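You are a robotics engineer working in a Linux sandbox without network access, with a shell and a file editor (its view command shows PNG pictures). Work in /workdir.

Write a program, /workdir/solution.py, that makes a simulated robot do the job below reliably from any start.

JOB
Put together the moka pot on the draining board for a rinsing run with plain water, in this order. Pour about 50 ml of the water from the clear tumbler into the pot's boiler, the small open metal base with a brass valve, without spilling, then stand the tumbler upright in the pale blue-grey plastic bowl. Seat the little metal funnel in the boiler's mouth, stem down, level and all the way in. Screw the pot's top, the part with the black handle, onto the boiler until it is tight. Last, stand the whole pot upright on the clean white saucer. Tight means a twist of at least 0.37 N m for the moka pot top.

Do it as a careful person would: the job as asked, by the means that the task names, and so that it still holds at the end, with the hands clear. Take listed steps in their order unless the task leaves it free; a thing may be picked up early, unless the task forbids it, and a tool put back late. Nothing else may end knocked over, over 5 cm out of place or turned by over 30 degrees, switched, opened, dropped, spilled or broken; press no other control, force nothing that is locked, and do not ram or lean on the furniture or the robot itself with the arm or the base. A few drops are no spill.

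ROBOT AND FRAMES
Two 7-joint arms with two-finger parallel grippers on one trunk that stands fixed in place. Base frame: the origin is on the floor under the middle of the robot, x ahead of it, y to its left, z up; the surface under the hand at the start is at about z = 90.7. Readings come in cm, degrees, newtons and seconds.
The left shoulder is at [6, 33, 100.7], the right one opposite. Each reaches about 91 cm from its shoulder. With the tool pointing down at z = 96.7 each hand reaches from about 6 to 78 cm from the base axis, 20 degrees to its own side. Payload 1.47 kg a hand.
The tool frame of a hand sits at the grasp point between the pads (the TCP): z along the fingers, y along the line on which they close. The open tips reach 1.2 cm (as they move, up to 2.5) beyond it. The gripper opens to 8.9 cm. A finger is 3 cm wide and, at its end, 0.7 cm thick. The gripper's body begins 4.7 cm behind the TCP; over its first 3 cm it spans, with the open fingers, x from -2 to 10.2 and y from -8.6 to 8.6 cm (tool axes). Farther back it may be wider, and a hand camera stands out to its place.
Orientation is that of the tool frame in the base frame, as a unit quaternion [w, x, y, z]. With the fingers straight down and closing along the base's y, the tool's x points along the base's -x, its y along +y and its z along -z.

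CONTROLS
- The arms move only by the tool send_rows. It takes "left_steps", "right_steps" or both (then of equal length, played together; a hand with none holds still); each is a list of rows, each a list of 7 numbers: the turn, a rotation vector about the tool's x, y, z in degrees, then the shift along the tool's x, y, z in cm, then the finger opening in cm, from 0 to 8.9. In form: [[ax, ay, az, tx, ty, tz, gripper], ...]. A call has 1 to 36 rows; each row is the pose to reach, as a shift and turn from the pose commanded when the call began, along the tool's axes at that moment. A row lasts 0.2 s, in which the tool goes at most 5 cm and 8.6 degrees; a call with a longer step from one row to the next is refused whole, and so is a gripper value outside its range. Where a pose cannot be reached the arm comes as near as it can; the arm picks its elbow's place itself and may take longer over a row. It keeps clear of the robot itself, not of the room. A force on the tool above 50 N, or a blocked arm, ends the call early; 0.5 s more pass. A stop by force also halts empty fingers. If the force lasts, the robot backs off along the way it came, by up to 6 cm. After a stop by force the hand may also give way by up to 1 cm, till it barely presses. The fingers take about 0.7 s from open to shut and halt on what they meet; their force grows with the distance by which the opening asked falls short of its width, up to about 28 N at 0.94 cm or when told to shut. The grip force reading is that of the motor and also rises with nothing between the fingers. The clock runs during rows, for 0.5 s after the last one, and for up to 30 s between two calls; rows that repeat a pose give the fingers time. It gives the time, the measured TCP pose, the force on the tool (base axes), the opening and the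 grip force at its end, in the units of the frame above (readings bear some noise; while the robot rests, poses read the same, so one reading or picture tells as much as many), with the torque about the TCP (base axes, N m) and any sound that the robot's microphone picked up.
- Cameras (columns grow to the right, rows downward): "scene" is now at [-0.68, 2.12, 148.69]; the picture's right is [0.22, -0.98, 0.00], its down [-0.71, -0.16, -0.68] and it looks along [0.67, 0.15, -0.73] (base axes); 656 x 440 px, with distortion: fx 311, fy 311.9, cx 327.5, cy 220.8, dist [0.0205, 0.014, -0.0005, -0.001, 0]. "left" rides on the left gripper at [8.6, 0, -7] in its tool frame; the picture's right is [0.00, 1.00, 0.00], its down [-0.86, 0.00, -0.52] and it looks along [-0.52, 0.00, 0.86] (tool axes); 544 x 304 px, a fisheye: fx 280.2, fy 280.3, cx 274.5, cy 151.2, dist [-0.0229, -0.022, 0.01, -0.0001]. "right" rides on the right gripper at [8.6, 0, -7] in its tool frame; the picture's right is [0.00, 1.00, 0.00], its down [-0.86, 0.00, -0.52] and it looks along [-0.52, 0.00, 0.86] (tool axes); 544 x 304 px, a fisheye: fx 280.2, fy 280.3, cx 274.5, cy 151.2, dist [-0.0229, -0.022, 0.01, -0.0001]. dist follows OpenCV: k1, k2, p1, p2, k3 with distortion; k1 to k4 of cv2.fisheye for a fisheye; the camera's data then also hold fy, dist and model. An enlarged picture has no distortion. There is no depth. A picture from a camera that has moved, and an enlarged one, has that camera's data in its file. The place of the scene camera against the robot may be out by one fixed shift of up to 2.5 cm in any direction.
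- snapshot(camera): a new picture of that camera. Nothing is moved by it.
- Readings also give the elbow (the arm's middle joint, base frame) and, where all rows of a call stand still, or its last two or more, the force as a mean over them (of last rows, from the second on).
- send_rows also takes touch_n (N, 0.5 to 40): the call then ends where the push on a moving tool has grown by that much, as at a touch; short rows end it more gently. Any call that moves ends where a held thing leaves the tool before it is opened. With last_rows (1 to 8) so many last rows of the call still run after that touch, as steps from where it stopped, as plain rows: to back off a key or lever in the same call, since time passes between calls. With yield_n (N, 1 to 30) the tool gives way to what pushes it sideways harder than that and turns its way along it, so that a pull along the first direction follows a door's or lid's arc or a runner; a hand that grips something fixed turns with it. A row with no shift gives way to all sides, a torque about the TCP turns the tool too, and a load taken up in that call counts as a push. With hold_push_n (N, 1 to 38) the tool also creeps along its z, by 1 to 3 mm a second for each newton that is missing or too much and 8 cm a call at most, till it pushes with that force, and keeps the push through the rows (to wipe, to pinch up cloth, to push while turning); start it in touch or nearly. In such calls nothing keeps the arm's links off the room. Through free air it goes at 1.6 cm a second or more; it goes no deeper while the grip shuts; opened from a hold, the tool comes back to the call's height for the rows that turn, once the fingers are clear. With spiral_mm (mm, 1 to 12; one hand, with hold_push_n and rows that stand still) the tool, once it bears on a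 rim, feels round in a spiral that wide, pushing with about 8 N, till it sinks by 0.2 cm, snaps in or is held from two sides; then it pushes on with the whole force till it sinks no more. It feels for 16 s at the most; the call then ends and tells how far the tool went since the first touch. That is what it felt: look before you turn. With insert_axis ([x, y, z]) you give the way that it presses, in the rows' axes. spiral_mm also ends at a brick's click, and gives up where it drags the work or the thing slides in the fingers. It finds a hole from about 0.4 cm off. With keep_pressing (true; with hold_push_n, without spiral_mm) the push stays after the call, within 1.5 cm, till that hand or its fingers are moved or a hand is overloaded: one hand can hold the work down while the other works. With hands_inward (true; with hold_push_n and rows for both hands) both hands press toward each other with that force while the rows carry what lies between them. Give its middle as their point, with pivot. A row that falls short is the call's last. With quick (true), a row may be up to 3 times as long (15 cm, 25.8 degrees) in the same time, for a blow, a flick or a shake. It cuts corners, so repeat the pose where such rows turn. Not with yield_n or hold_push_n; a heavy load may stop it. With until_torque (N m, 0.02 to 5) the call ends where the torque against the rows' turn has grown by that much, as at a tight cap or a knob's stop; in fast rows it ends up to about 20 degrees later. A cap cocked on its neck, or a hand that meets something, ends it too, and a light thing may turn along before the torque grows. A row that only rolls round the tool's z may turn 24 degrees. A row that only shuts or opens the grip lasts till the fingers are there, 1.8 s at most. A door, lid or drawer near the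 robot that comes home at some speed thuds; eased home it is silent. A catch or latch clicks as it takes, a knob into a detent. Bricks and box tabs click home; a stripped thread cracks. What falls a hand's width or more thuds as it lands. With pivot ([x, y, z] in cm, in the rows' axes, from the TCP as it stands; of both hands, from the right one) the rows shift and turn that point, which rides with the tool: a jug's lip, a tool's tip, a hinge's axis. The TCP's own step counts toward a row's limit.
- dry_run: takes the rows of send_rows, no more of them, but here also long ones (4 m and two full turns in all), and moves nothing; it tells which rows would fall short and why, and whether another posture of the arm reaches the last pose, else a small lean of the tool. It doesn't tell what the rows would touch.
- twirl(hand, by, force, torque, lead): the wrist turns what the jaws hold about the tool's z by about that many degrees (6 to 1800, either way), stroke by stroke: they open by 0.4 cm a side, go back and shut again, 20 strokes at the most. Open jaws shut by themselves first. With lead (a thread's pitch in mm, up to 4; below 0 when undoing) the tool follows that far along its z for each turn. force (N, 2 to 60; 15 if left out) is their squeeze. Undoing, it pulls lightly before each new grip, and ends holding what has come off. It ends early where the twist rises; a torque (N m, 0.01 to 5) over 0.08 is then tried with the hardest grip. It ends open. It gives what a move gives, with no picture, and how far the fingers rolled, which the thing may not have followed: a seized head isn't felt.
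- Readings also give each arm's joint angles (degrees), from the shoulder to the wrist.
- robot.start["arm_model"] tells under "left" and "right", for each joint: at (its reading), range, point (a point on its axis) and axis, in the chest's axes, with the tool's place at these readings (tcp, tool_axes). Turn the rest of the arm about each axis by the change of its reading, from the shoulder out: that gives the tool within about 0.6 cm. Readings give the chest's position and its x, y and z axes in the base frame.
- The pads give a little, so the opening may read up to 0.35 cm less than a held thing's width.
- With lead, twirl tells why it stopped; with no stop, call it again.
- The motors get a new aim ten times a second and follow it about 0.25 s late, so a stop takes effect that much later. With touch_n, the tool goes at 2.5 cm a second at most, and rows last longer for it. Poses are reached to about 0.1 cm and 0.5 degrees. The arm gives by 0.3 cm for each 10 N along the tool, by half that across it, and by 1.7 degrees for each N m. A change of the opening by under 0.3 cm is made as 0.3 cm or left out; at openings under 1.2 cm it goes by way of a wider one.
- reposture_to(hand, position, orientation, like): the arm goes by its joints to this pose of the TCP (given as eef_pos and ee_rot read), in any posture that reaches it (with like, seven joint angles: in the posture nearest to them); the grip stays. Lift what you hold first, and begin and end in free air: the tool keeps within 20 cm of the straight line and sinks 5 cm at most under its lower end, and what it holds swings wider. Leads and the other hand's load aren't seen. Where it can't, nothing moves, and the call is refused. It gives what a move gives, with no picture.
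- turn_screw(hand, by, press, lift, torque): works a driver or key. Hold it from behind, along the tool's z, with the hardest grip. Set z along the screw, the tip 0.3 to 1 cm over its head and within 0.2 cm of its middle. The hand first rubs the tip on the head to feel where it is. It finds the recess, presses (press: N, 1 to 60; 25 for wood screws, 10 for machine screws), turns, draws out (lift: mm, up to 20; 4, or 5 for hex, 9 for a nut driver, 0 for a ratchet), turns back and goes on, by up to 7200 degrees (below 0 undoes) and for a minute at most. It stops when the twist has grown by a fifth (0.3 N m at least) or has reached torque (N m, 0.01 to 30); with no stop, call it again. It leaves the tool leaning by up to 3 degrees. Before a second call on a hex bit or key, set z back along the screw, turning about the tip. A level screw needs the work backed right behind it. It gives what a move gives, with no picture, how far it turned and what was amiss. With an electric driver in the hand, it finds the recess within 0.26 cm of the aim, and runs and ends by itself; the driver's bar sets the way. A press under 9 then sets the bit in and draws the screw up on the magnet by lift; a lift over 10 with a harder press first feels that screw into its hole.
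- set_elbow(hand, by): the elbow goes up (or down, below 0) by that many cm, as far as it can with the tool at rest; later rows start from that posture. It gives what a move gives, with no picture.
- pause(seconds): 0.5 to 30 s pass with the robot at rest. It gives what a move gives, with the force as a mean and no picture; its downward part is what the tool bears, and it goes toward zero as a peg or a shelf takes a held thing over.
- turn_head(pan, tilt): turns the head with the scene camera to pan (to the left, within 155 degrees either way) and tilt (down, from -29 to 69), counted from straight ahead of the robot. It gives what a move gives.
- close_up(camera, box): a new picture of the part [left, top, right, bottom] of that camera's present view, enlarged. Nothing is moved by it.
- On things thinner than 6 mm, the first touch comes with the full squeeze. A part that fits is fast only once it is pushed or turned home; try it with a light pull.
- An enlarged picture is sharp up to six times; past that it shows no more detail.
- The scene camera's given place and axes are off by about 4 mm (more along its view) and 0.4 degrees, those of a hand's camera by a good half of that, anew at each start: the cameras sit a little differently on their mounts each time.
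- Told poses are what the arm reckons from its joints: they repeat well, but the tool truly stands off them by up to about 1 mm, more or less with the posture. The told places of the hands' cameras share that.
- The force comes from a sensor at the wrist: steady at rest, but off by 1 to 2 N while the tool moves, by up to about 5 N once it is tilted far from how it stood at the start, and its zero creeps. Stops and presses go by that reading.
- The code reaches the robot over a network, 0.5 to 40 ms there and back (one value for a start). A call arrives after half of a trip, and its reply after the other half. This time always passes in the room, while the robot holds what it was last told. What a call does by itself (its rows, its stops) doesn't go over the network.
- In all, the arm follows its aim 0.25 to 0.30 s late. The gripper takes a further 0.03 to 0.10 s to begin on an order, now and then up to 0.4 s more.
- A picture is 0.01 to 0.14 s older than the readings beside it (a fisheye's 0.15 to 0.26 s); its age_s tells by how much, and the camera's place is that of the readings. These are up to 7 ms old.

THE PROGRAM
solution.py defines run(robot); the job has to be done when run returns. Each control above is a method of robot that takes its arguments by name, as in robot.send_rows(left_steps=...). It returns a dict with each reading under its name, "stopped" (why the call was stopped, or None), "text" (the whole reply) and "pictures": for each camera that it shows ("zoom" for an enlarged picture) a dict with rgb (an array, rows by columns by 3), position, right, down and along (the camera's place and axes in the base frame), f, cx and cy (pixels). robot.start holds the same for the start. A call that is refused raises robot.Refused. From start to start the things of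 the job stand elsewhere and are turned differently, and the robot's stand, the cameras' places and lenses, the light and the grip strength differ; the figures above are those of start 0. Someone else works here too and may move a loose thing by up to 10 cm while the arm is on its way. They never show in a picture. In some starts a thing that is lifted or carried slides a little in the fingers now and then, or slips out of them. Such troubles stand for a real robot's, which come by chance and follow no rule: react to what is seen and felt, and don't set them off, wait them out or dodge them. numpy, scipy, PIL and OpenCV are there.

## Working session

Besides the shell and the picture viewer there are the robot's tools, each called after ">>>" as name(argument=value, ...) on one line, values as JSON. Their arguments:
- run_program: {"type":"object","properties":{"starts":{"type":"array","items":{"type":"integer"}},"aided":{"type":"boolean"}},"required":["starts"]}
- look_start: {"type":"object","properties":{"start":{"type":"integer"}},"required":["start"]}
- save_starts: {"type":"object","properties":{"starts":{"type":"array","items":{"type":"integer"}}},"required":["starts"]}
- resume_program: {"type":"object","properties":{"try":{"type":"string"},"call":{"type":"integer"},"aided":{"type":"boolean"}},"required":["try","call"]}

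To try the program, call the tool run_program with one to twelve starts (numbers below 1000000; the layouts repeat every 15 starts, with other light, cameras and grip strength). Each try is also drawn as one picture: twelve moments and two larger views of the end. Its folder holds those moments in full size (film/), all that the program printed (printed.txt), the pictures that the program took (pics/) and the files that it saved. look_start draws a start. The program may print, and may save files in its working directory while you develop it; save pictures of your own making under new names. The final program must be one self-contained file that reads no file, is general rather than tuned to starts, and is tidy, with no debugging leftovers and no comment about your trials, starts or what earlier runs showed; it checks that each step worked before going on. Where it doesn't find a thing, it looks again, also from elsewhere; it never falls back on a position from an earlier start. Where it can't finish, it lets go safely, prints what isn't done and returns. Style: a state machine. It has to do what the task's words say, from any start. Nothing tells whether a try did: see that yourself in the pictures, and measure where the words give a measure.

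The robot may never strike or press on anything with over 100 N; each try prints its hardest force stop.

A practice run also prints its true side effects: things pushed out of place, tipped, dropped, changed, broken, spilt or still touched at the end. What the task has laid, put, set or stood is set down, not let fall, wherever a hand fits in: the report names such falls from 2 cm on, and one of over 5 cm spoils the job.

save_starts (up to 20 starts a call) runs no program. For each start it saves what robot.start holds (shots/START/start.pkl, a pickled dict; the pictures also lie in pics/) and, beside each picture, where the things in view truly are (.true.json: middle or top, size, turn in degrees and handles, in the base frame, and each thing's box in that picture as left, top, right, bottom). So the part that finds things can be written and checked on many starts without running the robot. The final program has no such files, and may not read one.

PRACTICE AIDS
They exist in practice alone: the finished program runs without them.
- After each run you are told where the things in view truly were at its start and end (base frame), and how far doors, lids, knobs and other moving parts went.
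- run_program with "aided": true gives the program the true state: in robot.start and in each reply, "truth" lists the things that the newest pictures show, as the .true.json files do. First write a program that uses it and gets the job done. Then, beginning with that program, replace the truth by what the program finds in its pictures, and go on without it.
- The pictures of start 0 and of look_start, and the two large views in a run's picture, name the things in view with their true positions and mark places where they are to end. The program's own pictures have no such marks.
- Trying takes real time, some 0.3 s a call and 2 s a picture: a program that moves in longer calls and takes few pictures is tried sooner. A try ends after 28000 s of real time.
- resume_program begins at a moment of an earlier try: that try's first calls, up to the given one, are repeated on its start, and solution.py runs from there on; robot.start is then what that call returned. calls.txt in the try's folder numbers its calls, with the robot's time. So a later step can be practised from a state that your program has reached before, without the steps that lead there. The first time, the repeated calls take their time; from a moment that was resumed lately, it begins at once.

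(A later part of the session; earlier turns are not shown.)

```bash
cd /workdir/dev; cat final.sh; cat mk.sh; wc -l src/*.py; cat src/50_job.py
```

```text
#!/bin/bash
cd /workdir/dev/src; cat 00_head.py 10_motion.py 20_vision.py 30_water.py 35_eyes.py 40_hands.py 50_job.py 95_run.py | grep -v '#D$' > /workdir/solution.py
cd /workdir; python3 -c "import solution"; python3 -m pyflakes solution.py 2>/dev/null | head; awk 'length>120{print FILENAME": "FNR": "length}' solution.py; grep -n "note(\|debug\|STATE" solution.py; wc -l solution.py
#!/bin/bash
cd /workdir/dev/src; cat 10_motion.py 20_vision.py 30_water.py 35_eyes.py 40_hands.py 50_job.py 90_aided.py ${1:-95_run.py} > /workdir/solution.py; cd /workdir; python3 -c "import solution"; python3 -m pyflakes solution.py 2>/dev/null | head
     5 src/00_head.py
   421 src/10_motion.py
   359 src/20_vision.py
    53 src/30_water.py
   196 src/35_eyes.py
   338 src/40_hands.py
   478 src/50_job.py
    87 src/90_aided.py
     6 src/95_run.py
    36 src/x1.py
    19 src/x2.py
    42 src/x3.py
     6 src/x4.py
     4 src/x5.py
     5 src/x6.py
    42 src/x7.py
     7 src/xr.py
  2104 total


# ---------------------------------------------------------------- the job

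WANTED_ML = 50.0
WATER_LAG = 2.0
TWIST = 0.52
THREAD_TURN = 880.0

# The states at which the job's steps begin, and begin again after a trouble.
STEPS = {'calibrate': 'finding the things', 'clear_way': 'pouring 50 ml of water into the boiler',
         'stow_tumbler': 'standing the tumbler in the bowl', 'take_funnel': 'seating the funnel',
         'take_top': 'screwing the top on', 'tighten': 'tightening the top', 'serve': 'standing the pot on the saucer'}
TRIES = 8

# The places (x, y to the hand's side, z) and pitches from which the board is looked over, in turn.
LOOKOUTS = [(37.0, 17.0, 130.0, 46.0), (44.0, 24.0, 126.0, 36.0), (36.0, 14.0, 122.0, 52.0)]


class Job(Hands):
    """The state machine: each state does one thing, checks it and returns the next state."""

    def __init__(self, robot):
        super().__init__(robot)
        self.step, self.troubles, self.looks = 'calibrate', [], 0
        self.full, self.level_pitch, self.pours = None, None, 0
        self.turned = 0.0

    def run(self, state='look_round'):
        while state:
            note('==', state, self.link.readings['time_s'], 'call', STATE['n']); _keep(self, state)  #D
            if state in STEPS and state != self.step:
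                self.step, self.troubles, self.looks = state, [], 0
            try:
                state = getattr(self, state)()
            except (Trouble, ValueError) as trouble:
                note('TROUBLE', trouble)  #D
                self.eyes.debug(None, 'trouble')  #D
                self.troubles.append(trouble)
                state = 'recover' if len(self.troubles) < TRIES else 'give_up'

    # ---- troubles

    def back_off(self, arm):
        """Gets a hand clear of whatever it was at; tells whether it has lost what it held."""
        lost = arm.has_lost_load()
        if lost:
            thing, arm.load = arm.load.carried(arm.pose), None
            self.things[thing.name] = Thing(thing.name, on_board(thing.foot), thing.handle)
        if arm.load:
            pose = arm.pose.raised_to(min(arm.pose.at[2] + 5.0, 108.0))
            arm.move(pose, replace(arm.load.standing(pose.at, pose.psi), at=pose.at), stride=1.5, eased=True)
        elif arm.pose.at[2] < 112.0:
            arm.grip(min(arm.reading('opening') + 2.0, WIDE))
            self.draw_back(arm)
        return lost

    def recover(self):
        """Tries the step again: at once after a first small trouble, else after a new look at everything."""
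        lost = any([self.back_off(arm) for arm in self.arms]) or isinstance(self.troubles[-1], Lost)
        if self.step != 'calibrate' and len(self.troubles) == 1 and not lost:
            return self.step
        for arm in sorted(self.arms, key=lambda arm: arm.load is not None):
            self.park(arm)
        return 'look_round'

    def give_up(self):
        """Stands down what is held, gets the hands clear and tells what is left to do."""
        for arm in self.arms:
            with suppress(Trouble):
                self.back_off(arm)
                self.park(arm)
            if arm.load:
                with suppress(Trouble):
                    arm.feel(arm.pose.shifted(-30.0 * UP), 0.3, 3.0)
                    self.let_go(arm, arm.load.carried(arm.pose).foot)
                    self.draw_back(arm)
        left = list(STEPS.values())[list(STEPS).index(self.step):]
        print(f'Stopped because {self.troubles[-1]}. Not done: {"; ".join(left)}.')

    # ---- finding things

    def look_round(self):
        x, y, z, pitch = LOOKOUTS[self.looks % len(LOOKOUTS)]
        self.looks += 1
        views = []
        for arm in self.arms:
            self.travel(arm, Pose(np.array([x, arm.sign * y, z]), 0.0, pitch))
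            views.append(self.eyes.overview(arm))
        if self.step == 'calibrate':
            names = ['bowl', 'saucer', 'tumbler', 'top', 'boiler', 'funnel']
        else:
            names = [thing.name for thing in self.besides() if not thing.seated]
        found = self.eyes.survey(views, names, self.things)
        self.things.update(found)
        for name in (name for name in RESTS if name in names and name not in found):
            self.find_fallen(name, [view[2] for view in views])
        missing = [name for name in names if name not in self.things]
        if missing:
            raise Trouble(f'the {" and the ".join(missing)} could not be found')
        return self.step

    def find_fallen(self, name, pictures):
        """Looks for a thing on its side, and takes a close look at what seems to be it."""
        seen = self.eyes.fallen(pictures, name, self.things.get(name), 11.0 + 5.0 * self.looks, self.besides(name))
        if seen:
            arm = self.left if seen.foot[1] > 0 else self.right
            self.claim(arm)
            self.travel(arm, self.viewpoint(seen, arm.outward(seen.foot)))
            seen = self.eyes.measure(arm, seen, self.besides(name))
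        if seen:
            self.things[name] = seen

    def calibrate(self):
        mark = self.things['boiler' if self.things['funnel'].lies else 'funnel']
        for arm in (self.right, self.left):
            self.claim(arm)
            sightings = []
            for turn in (-90, 90):
                self.travel(arm, self.viewpoint(mark, arm.outward(mark.foot) + turn))
                sightings.append(self.eyes.sight(arm, mark, self.besides(mark.name)))
                if sightings[-1] is None:
                    raise Lost(f'the {mark.name} is not where it was')
            self.eyes.calibrate(arm, sightings)
        return 'clear_way'

    # ---- the water

    def pourable(self, boiler):
        """Whether the boiler is workable there, with room beside it for the tumbler to be tipped."""
        load = Load.of(Thing('tumbler', boiler.foot), self.side_pose(boiler.foot, 0.0), FROM_SIDE.width)
        return self.workable(boiler) and self.pouring_heading(load, boiler, 44.0, 80.0, 0.8) is not None

    def make_room(self, name, fits):
        if not fits(self.things[name]):
            self.shift(name, (43.0, 5.0), fits)

    def clear_way(self):
        if self.left.load:
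            self.set_aside(self.left)
        self.make_room('boiler', self.pourable)
        self.study(self.left, 'boiler')
        if not self.pourable(self.things['boiler']):
            raise Trouble('there is no room to work on the boiler')
        return 'take_tumbler'

    def take_tumbler(self):
        arm = self.left
        arm.grip(WIDE)
        self.study(arm, 'tumbler')
        if self.grasp_from_side(self.things['tumbler']) is None:
            self.shift('tumbler', (45.0, 25.0), lambda moved: self.grasp_from_side(moved, 1.5))
            self.study(arm, 'tumbler')
        grasp = self.grasp_from_side(self.things['tumbler'])
        if grasp is None:
            raise Trouble('there is no room to take the tumbler from the side')
        self.travel(arm, self.backed_off(grasp).shifted(6.0 * UP))
        arm.move(self.backed_off(grasp), stride=2.5)
        self.close_on(arm, 'tumbler', grasp, FROM_SIDE)
        self.lift(arm)
        self.level_pitch = SIDE_PITCH - WATER_LAG
        return 'pour'

    @staticmethod
    def pouring(load, boiler, psi, tilt):
        """The pose that tilts the held tumbler with its lip just over the middle of the boiler's mouth."""
        radius, height = SIZE['tumbler']
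        over = 0.6 + 2.5 / math.tan(math.radians(max(tilt, 15) + 3))
        where = boiler.foot + (SIZE['boiler'][1] + over) * UP + 0.2 * heading(psi)
        upright = load.standing(where, psi).axes
        lip = load.foot + height * load.axis + radius * heading(psi) @ upright
        return Pose.of(where, spin(tilt * heading(psi + 90)) @ upright, psi).placing(lip, where)

    def pouring_heading(self, load, boiler, first, last, least=0.4):
        options, balls = [], hand_balls(load.width) + load.balls()
        for turn in SIDE_TURNS[1::2]:
            psi = self.left.outward(boiler.foot) + turn
            poses = [self.pouring(load, boiler, psi, tilt) for tilt in np.linspace(first, last, 4)]
            poses.append(self.pouring(load, boiler, psi, 0).raised_to(poses[0].at[2] + 6.0))
            merit = self.merit(self.left, poses, balls, 'boiler', 'tumbler', least=least)
            if merit is not None:
                options.append((merit - abs(turn + 45) / 60, psi))
        return best(options)

    def last_tilt(self):
        """The tilt that should leave the right amount, erring toward too little, which can be topped up.

        level_pitch is the hand's pitch at which the tumbler is upright, judged by what the last pour left in it.
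        """
        upright = math.degrees(math.asin(self.left.load.axis[0]))
        lag = min(upright - self.level_pitch, WATER_LAG + 3.0 * self.pours)
        return min(tilt_keeping(self.full - WANTED_ML) + lag, 88.0)

    def pour(self):
        """Tips the tumbler once, as far as should leave the right amount, while the right hand watches the boiler."""
        def tilted(tilt):
            return self.pouring(arm.load, boiler, psi, tilt)

        def check_grip():
            if arm.has_slid():
                raise Trouble('the tumbler has slid in the fingers')

        arm, boiler = self.left, self.things['boiler']
        water = self.eyes.water(arm)
        check_grip()
        if not self.pours:
            self.full = water
        if self.full - water > WANTED_ML - 5.0:
            return 'stow_tumbler'
        if self.pours == 5 or water > self.full + 10.0:
            raise Trouble('the water in the tumbler does not get less')
        first = tilt_keeping(water) - 9.0
        psi = self.pouring_heading(arm.load, boiler, first, self.last_tilt())
        if psi is None:
            raise Trouble('there is no room to pour')
        self.travel(self.right, Pose(boiler.foot + 27.0 * heading(-100) + 25.0 * UP, -100.0, -12.0))
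        ready = tilted(first).shifted(2.0 * UP)
        upright = tilted(0).raised_to(ready.at[2] + 4.0)
        self.travel(arm, upright)
        check_grip()
        arm.move(ready, stride=1.5, eased=True)
        self.eyes.check_load(arm)
        check_grip()
        arm.move(tilted(first), stride=1.0)
        self.eyes.debug(arm, 'ready')  #D
        last = self.last_tilt()
        tilts = [*np.linspace(first, last, 21)[1:], *[last] * 10, *np.linspace(last, first, 7)[1:]]
        poses = [tilted(tilt) for tilt in tilts]
        if not arm.can_follow(poses):
            raise Trouble('the left arm cannot tip the tumbler far enough')
        self.confirm(self.right, 'boiler')
        check_grip()
        self.pours += 1
        stopped = arm.follow(poses)
        self.eyes.debug(arm, 'poured')  #D
        arm.move(ready, upright, stride=1.5, eased=True)
        water = self.eyes.water(arm)
        if not stopped:
            self.level_pitch = poses[20].pitch + tilt_keeping(water)
        note('POUR', psi, 'full %.1f first %.1f last %.1f poured %.1f level %.1f up %.1f' % (self.full, first, last, self.full - water, self.level_pitch, math.degrees(math.asin(arm.load.axis[0]))), stopped)  #D
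        return 'pour'

    def stow_tumbler(self):
        """Changes to a grip from above, which fits into the bowl, and stands the tumbler in it."""
        def view(bowl):
            pose = self.placement(arm, arm.load, bowl.foot + TUMBLER_SEAT * UP, 'bowl')
            return pose and pose.shifted(9.5 * UP)

        arm = self.left
        if arm.load and arm.load.aslant:
            self.set_aside(arm)
        if arm.load is None:
            self.study(arm, 'bowl')
            self.take_for(arm, 'tumbler', 'bowl', (15.0, 25.0, 35.0, 0.0))
        psi = self.study(arm, 'bowl', view).psi
        self.stand(arm, self.things['bowl'].foot + TUMBLER_SEAT * UP, psi)
        self.study(arm, 'tumbler')
        bowl = self.eyes.measure(arm, self.things['bowl'], [])
        if bowl is None or apart(bowl.foot, self.things['tumbler'].foot) > 2.5:
            raise Trouble('the tumbler does not stand in the bowl')
        return 'take_funnel'

    # ---- the funnel

    def take_funnel(self):
        if self.sits_in('funnel', 'boiler'):
            return 'press_funnel'
        self.make_room('boiler', self.workable)
        self.stand_up('funnel')
        if not self.holder('funnel'):
            self.take(self.handy('funnel'), 'funnel')
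        return 'seat_funnel'

    def seat_funnel(self):
        def view(boiler):
            pose = self.placement(arm, arm.load, boiler.foot + FUNNEL_SEAT * UP, 'boiler')
            return pose and pose.shifted(7.5 * UP - 3.5 * heading(pose.psi))

        arm = self.holder('funnel')
        psi = self.study(arm, 'boiler', view).psi
        foot = self.things['boiler'].foot + FUNNEL_SEAT * UP
        arm.move(arm.load.standing(foot + 6.0 * UP, psi), stride=1.5)
        seat = self.hover(arm, foot, psi, 3.0)
        arm.move(seat.shifted(2.4 * UP))
        arm.feel(seat.shifted(0.6 * UP), 0.06, 1.2)
        for radius in (0.2, 0.3, 0.45):
            note('  poke', arm.pose.at - seat.at, arm.reading('opening'))  #D
            if arm.pose.at[2] - seat.at[2] > 1.1:
                arm.wiggle(1.2, radius)
        note('funnel down', arm.pose.at - seat.at)  #D
        if arm.pose.at[2] - seat.at[2] > 1.3:
            raise Trouble("the funnel does not go into the boiler's mouth")
        self.let_go(arm, foot)
        self.draw_back(arm)
        return 'press_funnel'

    def press_funnel(self):
        """Presses the funnel's rim with both fingertips, which also feel whether it lies flush on the boiler."""
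        def view(thing):
            grasp = self.grasp_from_above(arm, thing)
            return grasp and self.viewpoint(thing, grasp.psi)

        arm = min(self.arms, key=lambda arm: apart(arm.pose.at, self.things['boiler'].foot))
        self.things['funnel'] = Thing('funnel', self.things['boiler'].foot)
        self.things['base'] = Thing('base', self.things['boiler'].foot)
        try:
            above = self.study(arm, 'base', view)
        finally:
            base = self.things.pop('base')
        arm.grip(3.4)
        flange = Pose(base.foot + 8.15 * UP, above.psi)
        arm.move(flange.shifted(3.5 * UP), stride=2.0)
        proud = arm.feel(flange.shifted(-0.6 * UP), 0.1, 4.0) - 0.6
        note('flange', proud)  #D
        if proud > 0.2:
            arm.wiggle(3.0, 0.25)
            proud = arm.pose.at[2] - flange.at[2]
            note('flange', proud)  #D
        arm.move(flange.shifted(3.5 * UP), stride=2.0)
        arm.grip(FROM_ABOVE['base'].before)
        arm.move(above, stride=2.0)
        seen = self.eyes.sight(arm, base, self.besides('boiler', 'funnel'))
        if abs(proud) > 0.25 or seen is None or seen.quality < 0.6:
            raise Trouble('the funnel does not lie flush in the boiler')
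        self.things['base'] = base
        del self.things['funnel'], self.things['boiler']
        return 'take_top'

    # ---- the top

    def take_top(self):
        arm = self.right
        if self.sits_in('top', 'base'):
            self.study(arm, 'top')
            self.things['base'] = Thing('base', on_board(self.things['top'].foot))
            return 'run_thread'
        self.make_room('base', self.workable)
        self.stand_up('top')
        if arm.load is None:
            if not self.grasp_from_above(arm, self.things['top']):
                self.shift('top', (52.0, -8.0), lambda moved: self.grasp_from_above(arm, moved))
            self.take(arm, 'top')
        return 'set_top'

    def top_height(self):
        """How far the held top is over its place on the boiler."""
        arm = self.right
        return arm.load.carried(arm.pose).foot[2] - self.things['base'].foot[2] - TOP_SEAT

    def stroke(self):
        """Presses the top down and turns it as far as the wrist goes."""
        arm = self.right
        turn = (arm.pose.psi - arm.outward(arm.pose.at) + arm.ROLL) / 3
        for _ in range(3):
            stopped = arm.screw(turn, hold_push_n=12.0, until_torque=0.35, keep_pressing=True)
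            note('stroke', turn, stopped, self.top_height(), arm.reading('torque')[2], arm.reading('contact_force'))  #D
            self.turned += turn
        self.eyes.debug(arm, 'stroke')  #D
        if self.top_height() > 0.8:
            raise Trouble('the top sits cocked on the boiler')

    def leave_top(self):
        """Lets the top stand on the boiler, which may have been dragged a little."""
        arm = self.right
        foot = on_board(arm.load.carried(arm.pose).foot)
        self.things['base'] = Thing('base', foot)
        self.let_go(arm, foot + TOP_SEAT * UP)

    def set_top(self):
        def view(base):
            psi = arm.outward(base.foot) + arm.ROLL
            return arm.load.standing(base.foot + (TOP_SEAT + 5.5) * UP - 4.5 * heading(psi), psi)

        arm = self.right
        psi = self.study(arm, 'base', view).psi
        seat = self.hover(arm, self.things['base'].foot + TOP_SEAT * UP, psi, 3.0)
        if not arm.feel(seat.shifted(-0.4 * UP), 0.12, 3.0):
            raise Trouble('the top did not meet the boiler')
        note('top short', self.top_height())  #D
        for radius in (0.2, 0.3, 0.45):
            if self.top_height() > 0.7:
                arm.wiggle(3.0, radius)
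                note('  top wiggle', self.top_height(), arm.pose.at - seat.at)  #D
        if self.top_height() > 0.7:
            raise Trouble("the top does not go over the boiler's neck")
        self.turned = 0.0
        self.stroke()
        self.leave_top()
        return 'run_thread'

    def run_thread(self):
        """Turns the top on by one more stroke; after the last one, lifts it to feel that the boiler comes along."""
        arm, top = self.right, self.things['top']
        at = top.foot + FROM_ABOVE['top'].height * UP
        limit = arm.outward(at) + arm.ROLL + 3.0
        psi = limit - min((limit - top.handle - turn) % 360 for turn in (180, 0, 144, 216, 36, -36))
        arm.move(Pose(at + 4.5 * UP, arm.pose.psi), stride=2.0)
        arm.roll_to(psi)
        empty = arm.borne()
        self.close_on(arm, 'top', Pose(at, psi), FROM_ABOVE['top'])
        self.stroke()
        if self.turned < THREAD_TURN:
            self.leave_top()
            return 'run_thread'
        top = arm.load.carried(arm.pose)
        self.lift(arm, 3.0)
        note('pot weight', arm.borne() - empty)  #D
        if arm.borne() - empty < 2.0:
            raise Trouble('the thread did not catch')
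        arm.load = arm.as_taken = replace(arm.load, name='pot', foot=arm.load.foot - TOP_SEAT * arm.load.axis)
        self.things['pot'] = Thing('pot', on_board(top.foot), top.handle)
        del self.things['top'], self.things['base']
        return 'tighten'

    def tighten(self):
        """Holds the pot up by its top and twists it against the left hand, which takes the boiler from the side."""
        arm, helper = self.right, self.left
        if arm.load is None:
            self.take(arm, 'pot')
        self.claim(arm)
        foot, side = on_board([46.0, -3.0]) + 18.0 * UP, -72.0
        hold = Pose(foot + 1.3 * UP - 0.8 * heading(side), side, 90.0)
        before = hold.shifted(-11.0 * heading(side))
        helper.grip(WIDE)
        psi = next(turn for turn in np.arange(-arm.ROLL + 110, arm.ROLL, 5) + arm.outward(foot)
                   if 45 <= (side + 180 - turn - arm.load.handle) % 360 <= 200)
        self.travel(arm, arm.load.standing(foot, psi))
        self.travel(helper, before)
        self.hover(arm, foot, psi, 0.0)
        self.eyes.debug(helper, 'pot side')  #D
        if helper.feel(hold, 0.5, 4.0) > 0.3:
            raise Trouble('the left hand touched something on its way to the boiler')
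        slack = arm.reading('torque')[2] - helper.reading('torque')[2]
        width, twist = helper.grip(0.0), 0.0
        if abs(width - 6.85) > 0.5:
            raise Trouble(f'the left fingers met {width:.1f} cm, not the boiler')
        log = []  #D
        while twist < TWIST and psi - arm.pose.psi < 100:
            if arm.screw(float(np.clip((TWIST - twist) / 0.055, 3.0, 8.0))):
                raise Trouble('the wrist was stopped')
            twist = (arm.reading('torque')[2] - helper.reading('torque')[2] - slack) / 2
            log.append('%d:%.2f' % (psi - arm.pose.psi, twist))  #D
        note('TWIST', width, *log)  #D
        helper.grip(WIDE)
        helper.move(before, stride=2.5)
        self.park(helper)
        if twist < TWIST:
            raise Trouble('the top is still loose')
        return 'serve'

    def serve(self):
        def view(saucer):
            """A pose beside the saucer, from which the camera sees it past the pot."""
            options = []
            for psi in np.arange(-150, 151, 15) + arm.outward(saucer.foot):
                pose = arm.load.standing(saucer.foot + POT_SEAT * UP, psi)
                for turn in (-90, 90):
                    beside = pose.shifted(3.5 * UP + 12.0 * heading(psi + turn))
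                    merit = self.merit(arm, [pose, beside], arm.balls(WIDE), 'saucer')
                    if merit is not None:
                        options.append((merit - abs(psi - arm.pose.psi) / 200 - apart(beside.at, (45, 0)) / 10, beside))
            return best(options)

        arm = self.right
        if arm.load and view(self.things['saucer']) is None:
            self.set_aside(arm)
        if arm.load is None:
            self.take_for(arm, 'pot', 'saucer', (0.0, 12.0, 24.0))
        psi = self.study(arm, 'saucer', view).psi
        foot = self.things['saucer'].foot + POT_SEAT * UP
        self.travel(arm, arm.load.standing(foot + 3.0 * UP, psi))
        self.stand(arm, foot, psi, on='saucer')
        self.study(arm, 'pot', lambda pot: self.viewpoint(pot, psi).shifted(3.0 * UP + 2.5 * heading(psi)))
        self.confirm(arm, 'saucer')
        if apart(self.things['saucer'].foot, self.things['pot'].foot) > 1.5:
            raise Trouble('the pot does not stand in the middle of the saucer')
        self.park(arm)
        return None
```

```bash
cd /workdir/dev; cat src/00_head.py src/10_motion.py src/95_run.py
```

```text
"""Puts the moka pot together for a rinsing run: water, funnel, top, saucer.

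Job, at the end, is the state machine. Hands plans and makes the moves that its states share, Eyes finds and measures
things with the hands' cameras, Arm drives one arm. Units are cm, degrees, newtons and ml.
"""
import copy
import math
from contextlib import suppress
from dataclasses import dataclass, field, replace

import cv2
import numpy as np
from scipy.optimize import brentq, least_squares
from scipy.spatial.transform import Rotation

UP = np.array([0.0, 0.0, 1.0])
WIDE = 8.9

# Radius and height of each thing. The base is the boiler with the funnel in it, the pot is the base with the top on.
SIZE = {'tumbler': (3.96, 9.2), 'bowl': (7.4, 7.6), 'saucer': (7.5, 2.0), 'boiler': (3.7, 5.5),
        'funnel': (2.35, 5.1), 'base': (3.7, 5.7), 'top': (4.0, 10.25), 'pot': (4.0, 14.8)}

# How high a thing's foot is over that of what it sits in or on.
TUMBLER_SEAT, FUNNEL_SEAT, TOP_SEAT, POT_SEAT = 0.3, 0.6, 4.55, 0.7


class Trouble(Exception):
    """A step did not work out; the state machine decides how to go on."""


class Lost(Trouble):
    """A thing is not to be seen where it was."""


class Short(Trouble):
    """An arm could not follow its rows."""


# ---------------------------------------------------------------- geometry

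def heading(degrees):
    return np.array([math.cos(math.radians(degrees)), math.sin(math.radians(degrees)), 0.0])


def bearing(vector):
    return math.degrees(math.atan2(vector[1], vector[0]))


def wrap(degrees):
    return (degrees + 180.0) % 360.0 - 180.0


def spin(vector_degrees):
    return Rotation.from_rotvec(np.radians(vector_degrees)).as_matrix()


def swing(start, end):
    """The shortest turn from one direction to another, as a rotation vector in degrees."""
    axis = np.cross(start, end)
    length = np.linalg.norm(axis)
    return axis * math.degrees(math.atan2(length, start @ end)) / max(length, 1e-9)


def apart(a, b):
    return math.hypot(a[0] - b[0], a[1] - b[1])


def best(options):
    """The option with the highest merit out of (merit, option) pairs, or None."""
    return max(options, key=lambda pair: pair[0])[1] if options else None


def on_board(place):
    """The point of the draining board under a place; the board falls slightly toward the sink on the left."""
    return np.array([place[0], place[1], 90.57 - 0.0075 * place[1]])


FLIP = np.diag([1.0, -1.0, -1.0])


@dataclass(frozen=True)
class Pose:
    """A tool pose: its x heads to psi, its fingers lean that way by pitch and to the left by side."""
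    at: np.ndarray
    psi: float
    pitch: float = 0.0
    side: float = 0.0

    @classmethod
    def of(cls, at, axes, near):
        _, _, z, w = Rotation.from_matrix(axes @ FLIP).as_quat()
        psi = near + wrap(math.degrees(2 * math.atan2(z, w)) - near)
        side, back, _ = Rotation.from_matrix(spin(-psi * UP) @ axes @ FLIP).as_rotvec(degrees=True)
        return cls(np.array(at, float), psi, -back, side)

    @property
    def axes(self):
        return spin(self.psi * UP) @ spin([self.side, -self.pitch, 0.0]) @ FLIP

    def shifted(self, by):
        return replace(self, at=self.at + by)

    def raised_to(self, z):
        return self.shifted(max(0.0, z - self.at[2]) * UP)

    def placing(self, point, where):
        """The pose of this attitude that brings a point of the tool frame to a place."""
        return replace(self, at=where - self.axes @ point)

    def toward(self, other, share):
        return Pose(*(a + (b - a) * share for a, b in zip(vars(self).values(), vars(other).values())))


def steps(start, goals, stride, turn=7.5, eased=False):
    """Poses from start through the goals, at most stride cm and turn degrees apart."""
    poses = []
    for goal in goals:
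        angle = math.hypot(goal.psi - start.psi, goal.pitch - start.pitch, goal.side - start.side)
        count = max(np.linalg.norm(goal.at - start.at) / stride, angle / turn)
        count = max(1, math.ceil(count * (math.pi / 2 if eased else 1)))
        shares = np.arange(1, count + 1) / count
        if eased:
            shares = (1 - np.cos(math.pi * shares)) / 2
        poses += [start.toward(goal, share) for share in shares]
        start = goal
    return poses


@dataclass
class Thing:
    """Where a thing is: the middle of its foot, its own upward axis and, for the pot's top, its handle's heading."""
    name: str
    foot: np.ndarray
    handle: float = None
    axis: np.ndarray = field(default_factory=UP.copy)

    @property
    def lies(self):
        return self.axis[2] < 0.9

    @property
    def seated(self):
        """Whether it sits in or on another thing."""
        return not self.lies and self.foot[2] > on_board(self.foot)[2] + 0.2

    @property
    def axes(self):
        return spin(swing(UP, self.axis)) @ spin((self.handle or 0.0) * UP)

    def columns(self):
        """Upright cylinders (x, y, radius, top z) that hold the thing."""
        radius, height = SIZE[self.name]
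        if self.lies:
            return [(*middle[:2], radius, middle[2] + radius)
                    for middle in self.foot + np.outer([0.3 * height, 0.8 * height], self.axis)]
        columns = [(*self.foot[:2], radius, self.foot[2] + height)]
        if self.handle is not None:
            columns.append((*(self.foot + 5.2 * heading(self.handle))[:2], 1.2, self.foot[2] + height - 2.9))
        return columns


@dataclass
class Load:
    """A held thing: its foot and upward axis in the tool frame, and its handle's heading from the hand's."""
    name: str
    foot: np.ndarray
    axis: np.ndarray
    width: float
    handle: float = None

    @classmethod
    def of(cls, thing, pose, width):
        """The load that a thing becomes when the fingers shut on it in this pose."""
        foot = pose.axes.T @ (thing.foot - pose.at) * [1, 0, 1]
        handle = None if thing.handle is None else wrap(thing.handle - pose.psi)
        return cls(thing.name, foot, pose.axes.T @ thing.axis, width, handle)

    @property
    def middle(self):
        return self.foot + SIZE[self.name][1] / 2 * self.axis

    @property
    def aslant(self):
        """Whether the hand has to lean far for the thing to be upright."""
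        return self.axis[0] > 0.65

    def standing(self, foot, psi):
        """The hand's pose in which the thing stands upright at foot."""
        side, back, _ = swing(FLIP @ self.axis, UP)
        return Pose(foot, psi, -back, side).placing(self.foot, foot)

    def carried(self, pose):
        """Where the thing is with the hand in this pose."""
        handle = None if self.handle is None else pose.psi + self.handle
        return Thing(self.name, pose.at + pose.axes @ self.foot, handle)

    def balls(self):
        radius, height = SIZE[self.name]
        radius += 2.3 * (self.name in ('top', 'pot'))
        across = np.cross(self.axis, [0.0, 1.0, 0.0])
        ring = [radius * (math.cos(a) * across + math.sin(a) * np.cross(self.axis, across))
                for a in np.linspace(0, 2 * math.pi, 12, endpoint=False)]
        return [(*(self.foot + self.axis * h + r), 0.0) for h in (0, height / 2, height) for r in ring]


def hand_balls(opening):
    """Balls (x, y, z, radius) in the tool frame that hold the hand, its camera and the wrist."""
    balls = [(0.35, 0, -7.1, 2.5), (0, 0, -15, 5.0), (0, 0, -20, 5.0), (-4.2, 0, -9.0, 1.9),
             (-4.2, 0, -10.8, 1.9), (9.05, 0, -8, 2.3), (5.5, 0, -11, 1.8), (-7.6, 0, -24.7, 5.2)]
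    for side in (-1, 1):
        finger = side * (opening / 2 + 0.35)
        balls += [(x, finger, z, 0.6) for x in (-1.0, 1.0) for z in (-0.6, 1.3)]
        balls += [(0, side * (opening / 2 + 1.2), -3, 1.5), (0, side * (opening / 4 + 4.6), -6, 1.6),
                  (0.35, side * 3, -7.1, 2.5), (0, side * 2, -10.5, 3.3), (-5.4, side * 5.4, -24.7, 5.2)]
    return balls


def swept(poses, balls):
    """The middles and radii of balls that ride on the tool through these poses."""
    balls = np.array(balls, float)
    return np.concatenate([pose.at + balls[:, :3] @ pose.axes.T for pose in poses]), np.tile(balls[:, 3], len(poses))


def intrusion(poses, balls):
    """How far the balls get into the back of the board, where a basket and other washing-up stand on the right."""
    middles, radii = swept(poses, balls)
    x, y, z = middles.T
    return max(0.0, (x + radii - np.where((y - radii < 4.0) & (z - radii < 106.5), 64.5, 74.0)).max())


def clearance(poses, balls, things):
    """The least gap between the balls and the things."""
    columns = np.array([column for thing in things for column in thing.columns()])
    if not len(columns):
        return 99.0
    middles, radii = swept(poses, balls)
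    beside = np.linalg.norm(middles[:, None, :2] - columns[:, :2], axis=-1) - columns[:, 2]
    above = middles[:, None, 2] - columns[:, 3]
    gap = np.hypot(np.maximum(beside, 0), np.maximum(above, 0)) + np.minimum(np.maximum(beside, above), 0)
    return float((gap - radii[:, None]).min())


# ---------------------------------------------------------------- arms

class Link:
    """Passes calls to the robot and keeps its newest readings."""

    def __init__(self, robot):
        self.robot = robot
        self.readings = robot.start

    def __call__(self, control, **arguments):
        try:
            reply = getattr(self.robot, control)(**arguments)
        except self.robot.Refused as refusal:
            raise Trouble(f'{control} was refused: {refusal}') from refusal
        if 'left_eef_pos' in reply:
            self.readings = reply
        return reply


class Arm:
    WRIST_BACK, WRIST_OFF = 24.7, 7.6
    LONGEST, SHORTEST = 64.0, 22.0
    ROLL = 162.0

    def __init__(self, link, side):
        self.link, self.side = link, side
        self.sign = 1 if side == 'left' else -1
        start = link.readings
        self.shoulder = (np.array(start['chest position'])
                         + np.array(start['arm_model'][side]['point'][0]) @ np.array(start['chest axes']))
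        self.asked = WIDE
        self.load = self.as_taken = None

    def reading(self, name):
        return self.link.readings[f'{self.side}_{name}']

    @property
    def pose(self):
        at, (w, x, y, z) = self.reading('eef_pos'), self.reading('ee_rot')
        near = self.outward(at) + self.sign * self.reading('joint angles')[6]
        return Pose.of(at, Rotation.from_quat([x, y, z, w]).as_matrix(), near)

    def outward(self, at):
        return bearing(np.asarray(at) - self.shoulder)

    def balls(self, opening=None):
        return hand_balls(opening or self.reading('opening')) + (self.load.balls() if self.load else [])

    def stretch(self, pose):
        """How far the wrist has to be from the shoulder."""
        along = pose.axes[:, 2]
        way = pose.at - self.WRIST_BACK * along - self.shoulder
        axial = way @ along
        return math.hypot(axial, np.linalg.norm(way - axial * along) - self.WRIST_OFF)

    def reaches(self, *poses):
        return all(self.SHORTEST <= self.stretch(pose) <= self.LONGEST
                   and abs(pose.psi - self.outward(pose.at)) <= self.ROLL + 1 for pose in poses)

    def leaned(self, pose):
        """The pose, leaning outward as far as it must to come within reach."""
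        axis = np.cross(heading(self.outward(pose.at)), UP)

        def lean(degrees):
            return Pose.of(pose.at, spin(degrees * axis) @ pose.axes, pose.psi)

        if self.stretch(pose) <= self.LONGEST:
            return pose
        if self.stretch(lean(35)) > self.LONGEST:
            return lean(35)
        return lean(brentq(lambda degrees: self.stretch(lean(degrees)) - self.LONGEST, 0, 35, xtol=0.01))

    def rows(self, poses):
        start = self.pose
        back = start.axes.T
        return [[*Rotation.from_matrix(back @ pose.axes).as_rotvec(degrees=True).tolist(),
                 *(back @ (pose.at - start.at)).tolist(), self.asked] for pose in poses]

    def send(self, rows, **options):
        """Plays rows; returns why they were stopped, or None."""
        reply = self.link('send_rows', **{self.side + '_steps': rows}, **options)
        if self.has_lost_load():
            raise Trouble(f'the {self.load.name} slipped out of the fingers')
        if 'hand out of reach' in reply['text']:
            raise Short(f'the {self.side} arm fell short')
        return reply['stopped']

    def can_follow(self, poses):
        return 'fall short' not in self.link('dry_run', **{self.side + '_steps': self.rows(poses)})['text']

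    def raise_elbow(self):
        """Keeps the elbow high, where the forearm is clear of the counter and the wrist has its full range."""
        if self.reading('elbow')[2] < 123.0:
            self.link('set_elbow', hand=self.side, by=30.0)

    def unwind(self):
        """Changes to the shoulder's other posture, well above the board, if its first joint is nearing its stop."""
        (turn, lean, twist, *others), pose = self.reading('joint angles'), self.pose
        if abs(turn) > 115.0 and lean < 0.0:
            self.move(pose.shifted(12.0 * UP - 10.0 * heading(self.outward(pose.at))))
            with suppress(Trouble):
                self.link('reposture_to', hand=self.side, like=[wrap(turn + 180), -lean, wrap(twist + 180), *others],
                          position=self.reading('eef_pos'), orientation=self.reading('ee_rot'))
            note('UNWIND', turn, lean, twist, self.reading('joint angles'), self.pose.at)  #D
            self.move(pose)

    def has_lost_load(self):
        return self.load is not None and self.reading('opening') < max(self.load.width - 1.5, self.asked + 0.15)

    def follow(self, poses, **options):
        for first in range(0, len(poses), 36):
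            stopped = self.send(self.rows(poses[first:first + 36]), **options)
            if stopped:
                return stopped
        return None

    def route(self, goals, stride, eased=False):
        """Steps through the goals that lean where they must and keep within a row's limits."""
        start = self.pose
        turn = 5.0 if eased else 7.5
        return steps(start, [self.leaned(pose) for pose in steps(start, goals, stride, turn, eased)], 4.8, 8.3)

    def move(self, *goals, stride=4.0, eased=False):
        """Goes through free air to the last goal and makes sure that it has arrived."""
        goal = self.leaned(goals[-1])
        stopped = self.follow(self.route(goals, stride, eased))
        for _ in range(2):
            now = self.pose
            off = np.linalg.norm(now.at - goal.at)
            if stopped or off > 3:
                break
            if off < 0.08 and math.hypot(now.psi - goal.psi, now.pitch - goal.pitch, now.side - goal.side) < 0.45:
                return
            stopped = self.follow(steps(now, [goal], 1.0))
        if stopped or np.linalg.norm(self.pose.at - goal.at) > 0.5:
            raise Trouble(f'the {self.side} hand did not get where it was going ({stopped or "out of reach"})')

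    def roll_to(self, psi, turn=20.0):
        """Turns the hand, which points down, about its own axis."""
        by = self.pose.psi - psi
        stopped = self.send([[0, 0, float(roll), 0, 0, 0, self.asked]
                             for roll in np.linspace(0, by, math.ceil(abs(by) / turn) + 2)[1:]])
        if stopped:
            raise Trouble(f'the {self.side} hand could not turn ({stopped})')

    def screw(self, degrees, **options):
        """Turns the load about its own axis, clockwise as seen from above."""
        load = self.load
        turns = np.linspace(0, degrees, max(2, math.ceil(degrees / 8.3)) + 1)[1:, None] * -load.axis
        return self.send([[*turn.tolist(), *(load.foot - spin(turn) @ load.foot).tolist(), self.asked]
                          for turn in turns], **options)

    def feel(self, goal, stride, touch):
        """Goes toward the goal till it touches something; returns how far short it stayed."""
        stopped = self.follow(self.route([goal], stride), touch_n=touch)
        return float(np.linalg.norm(self.pose.at - goal.at)) if stopped else 0.0

    def wiggle(self, push, radius):
        """Rubs round in a widening spiral while it pushes lightly, so that a close fit can slip home."""
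        pose = self.pose
        spiral = [pose.shifted(radius * k / 34 * heading(40.0 * k)) for k in range(1, 35)]
        self.follow([*spiral, pose.toward(spiral[-1], 0.5), pose], hold_push_n=push)

    def grip(self, opening):
        """Sets the fingers and returns the opening that they came to."""
        self.asked = float(opening)
        self.send([[0, 0, 0, 0, 0, 0, self.asked]] * 3)
        return self.reading('opening')

    def force(self, seconds=0.5):
        """The mean force on the tool, at rest."""
        return np.array(self.link('pause', seconds=seconds)[f'{self.side}_mean force'], float)

    def borne(self):
        return -self.force(1.0)[2]

    def take_up(self, thing):
        """Notes a thing that stands between the fingers as held."""
        self.load = self.as_taken = Load.of(thing, self.pose, self.reading('opening'))

    def has_slid(self):
        """Whether the load has moved in the fingers since it was taken, by its looks or by their opening."""
        return (np.linalg.norm(self.load.middle - self.as_taken.middle) > 0.6
                or abs(self.reading('opening') - self.as_taken.width) > 0.06)


def run(robot):
    STATE['job'] = job = Job(robot)  #D
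    return job.run()  #D
    Job(robot).run()
```

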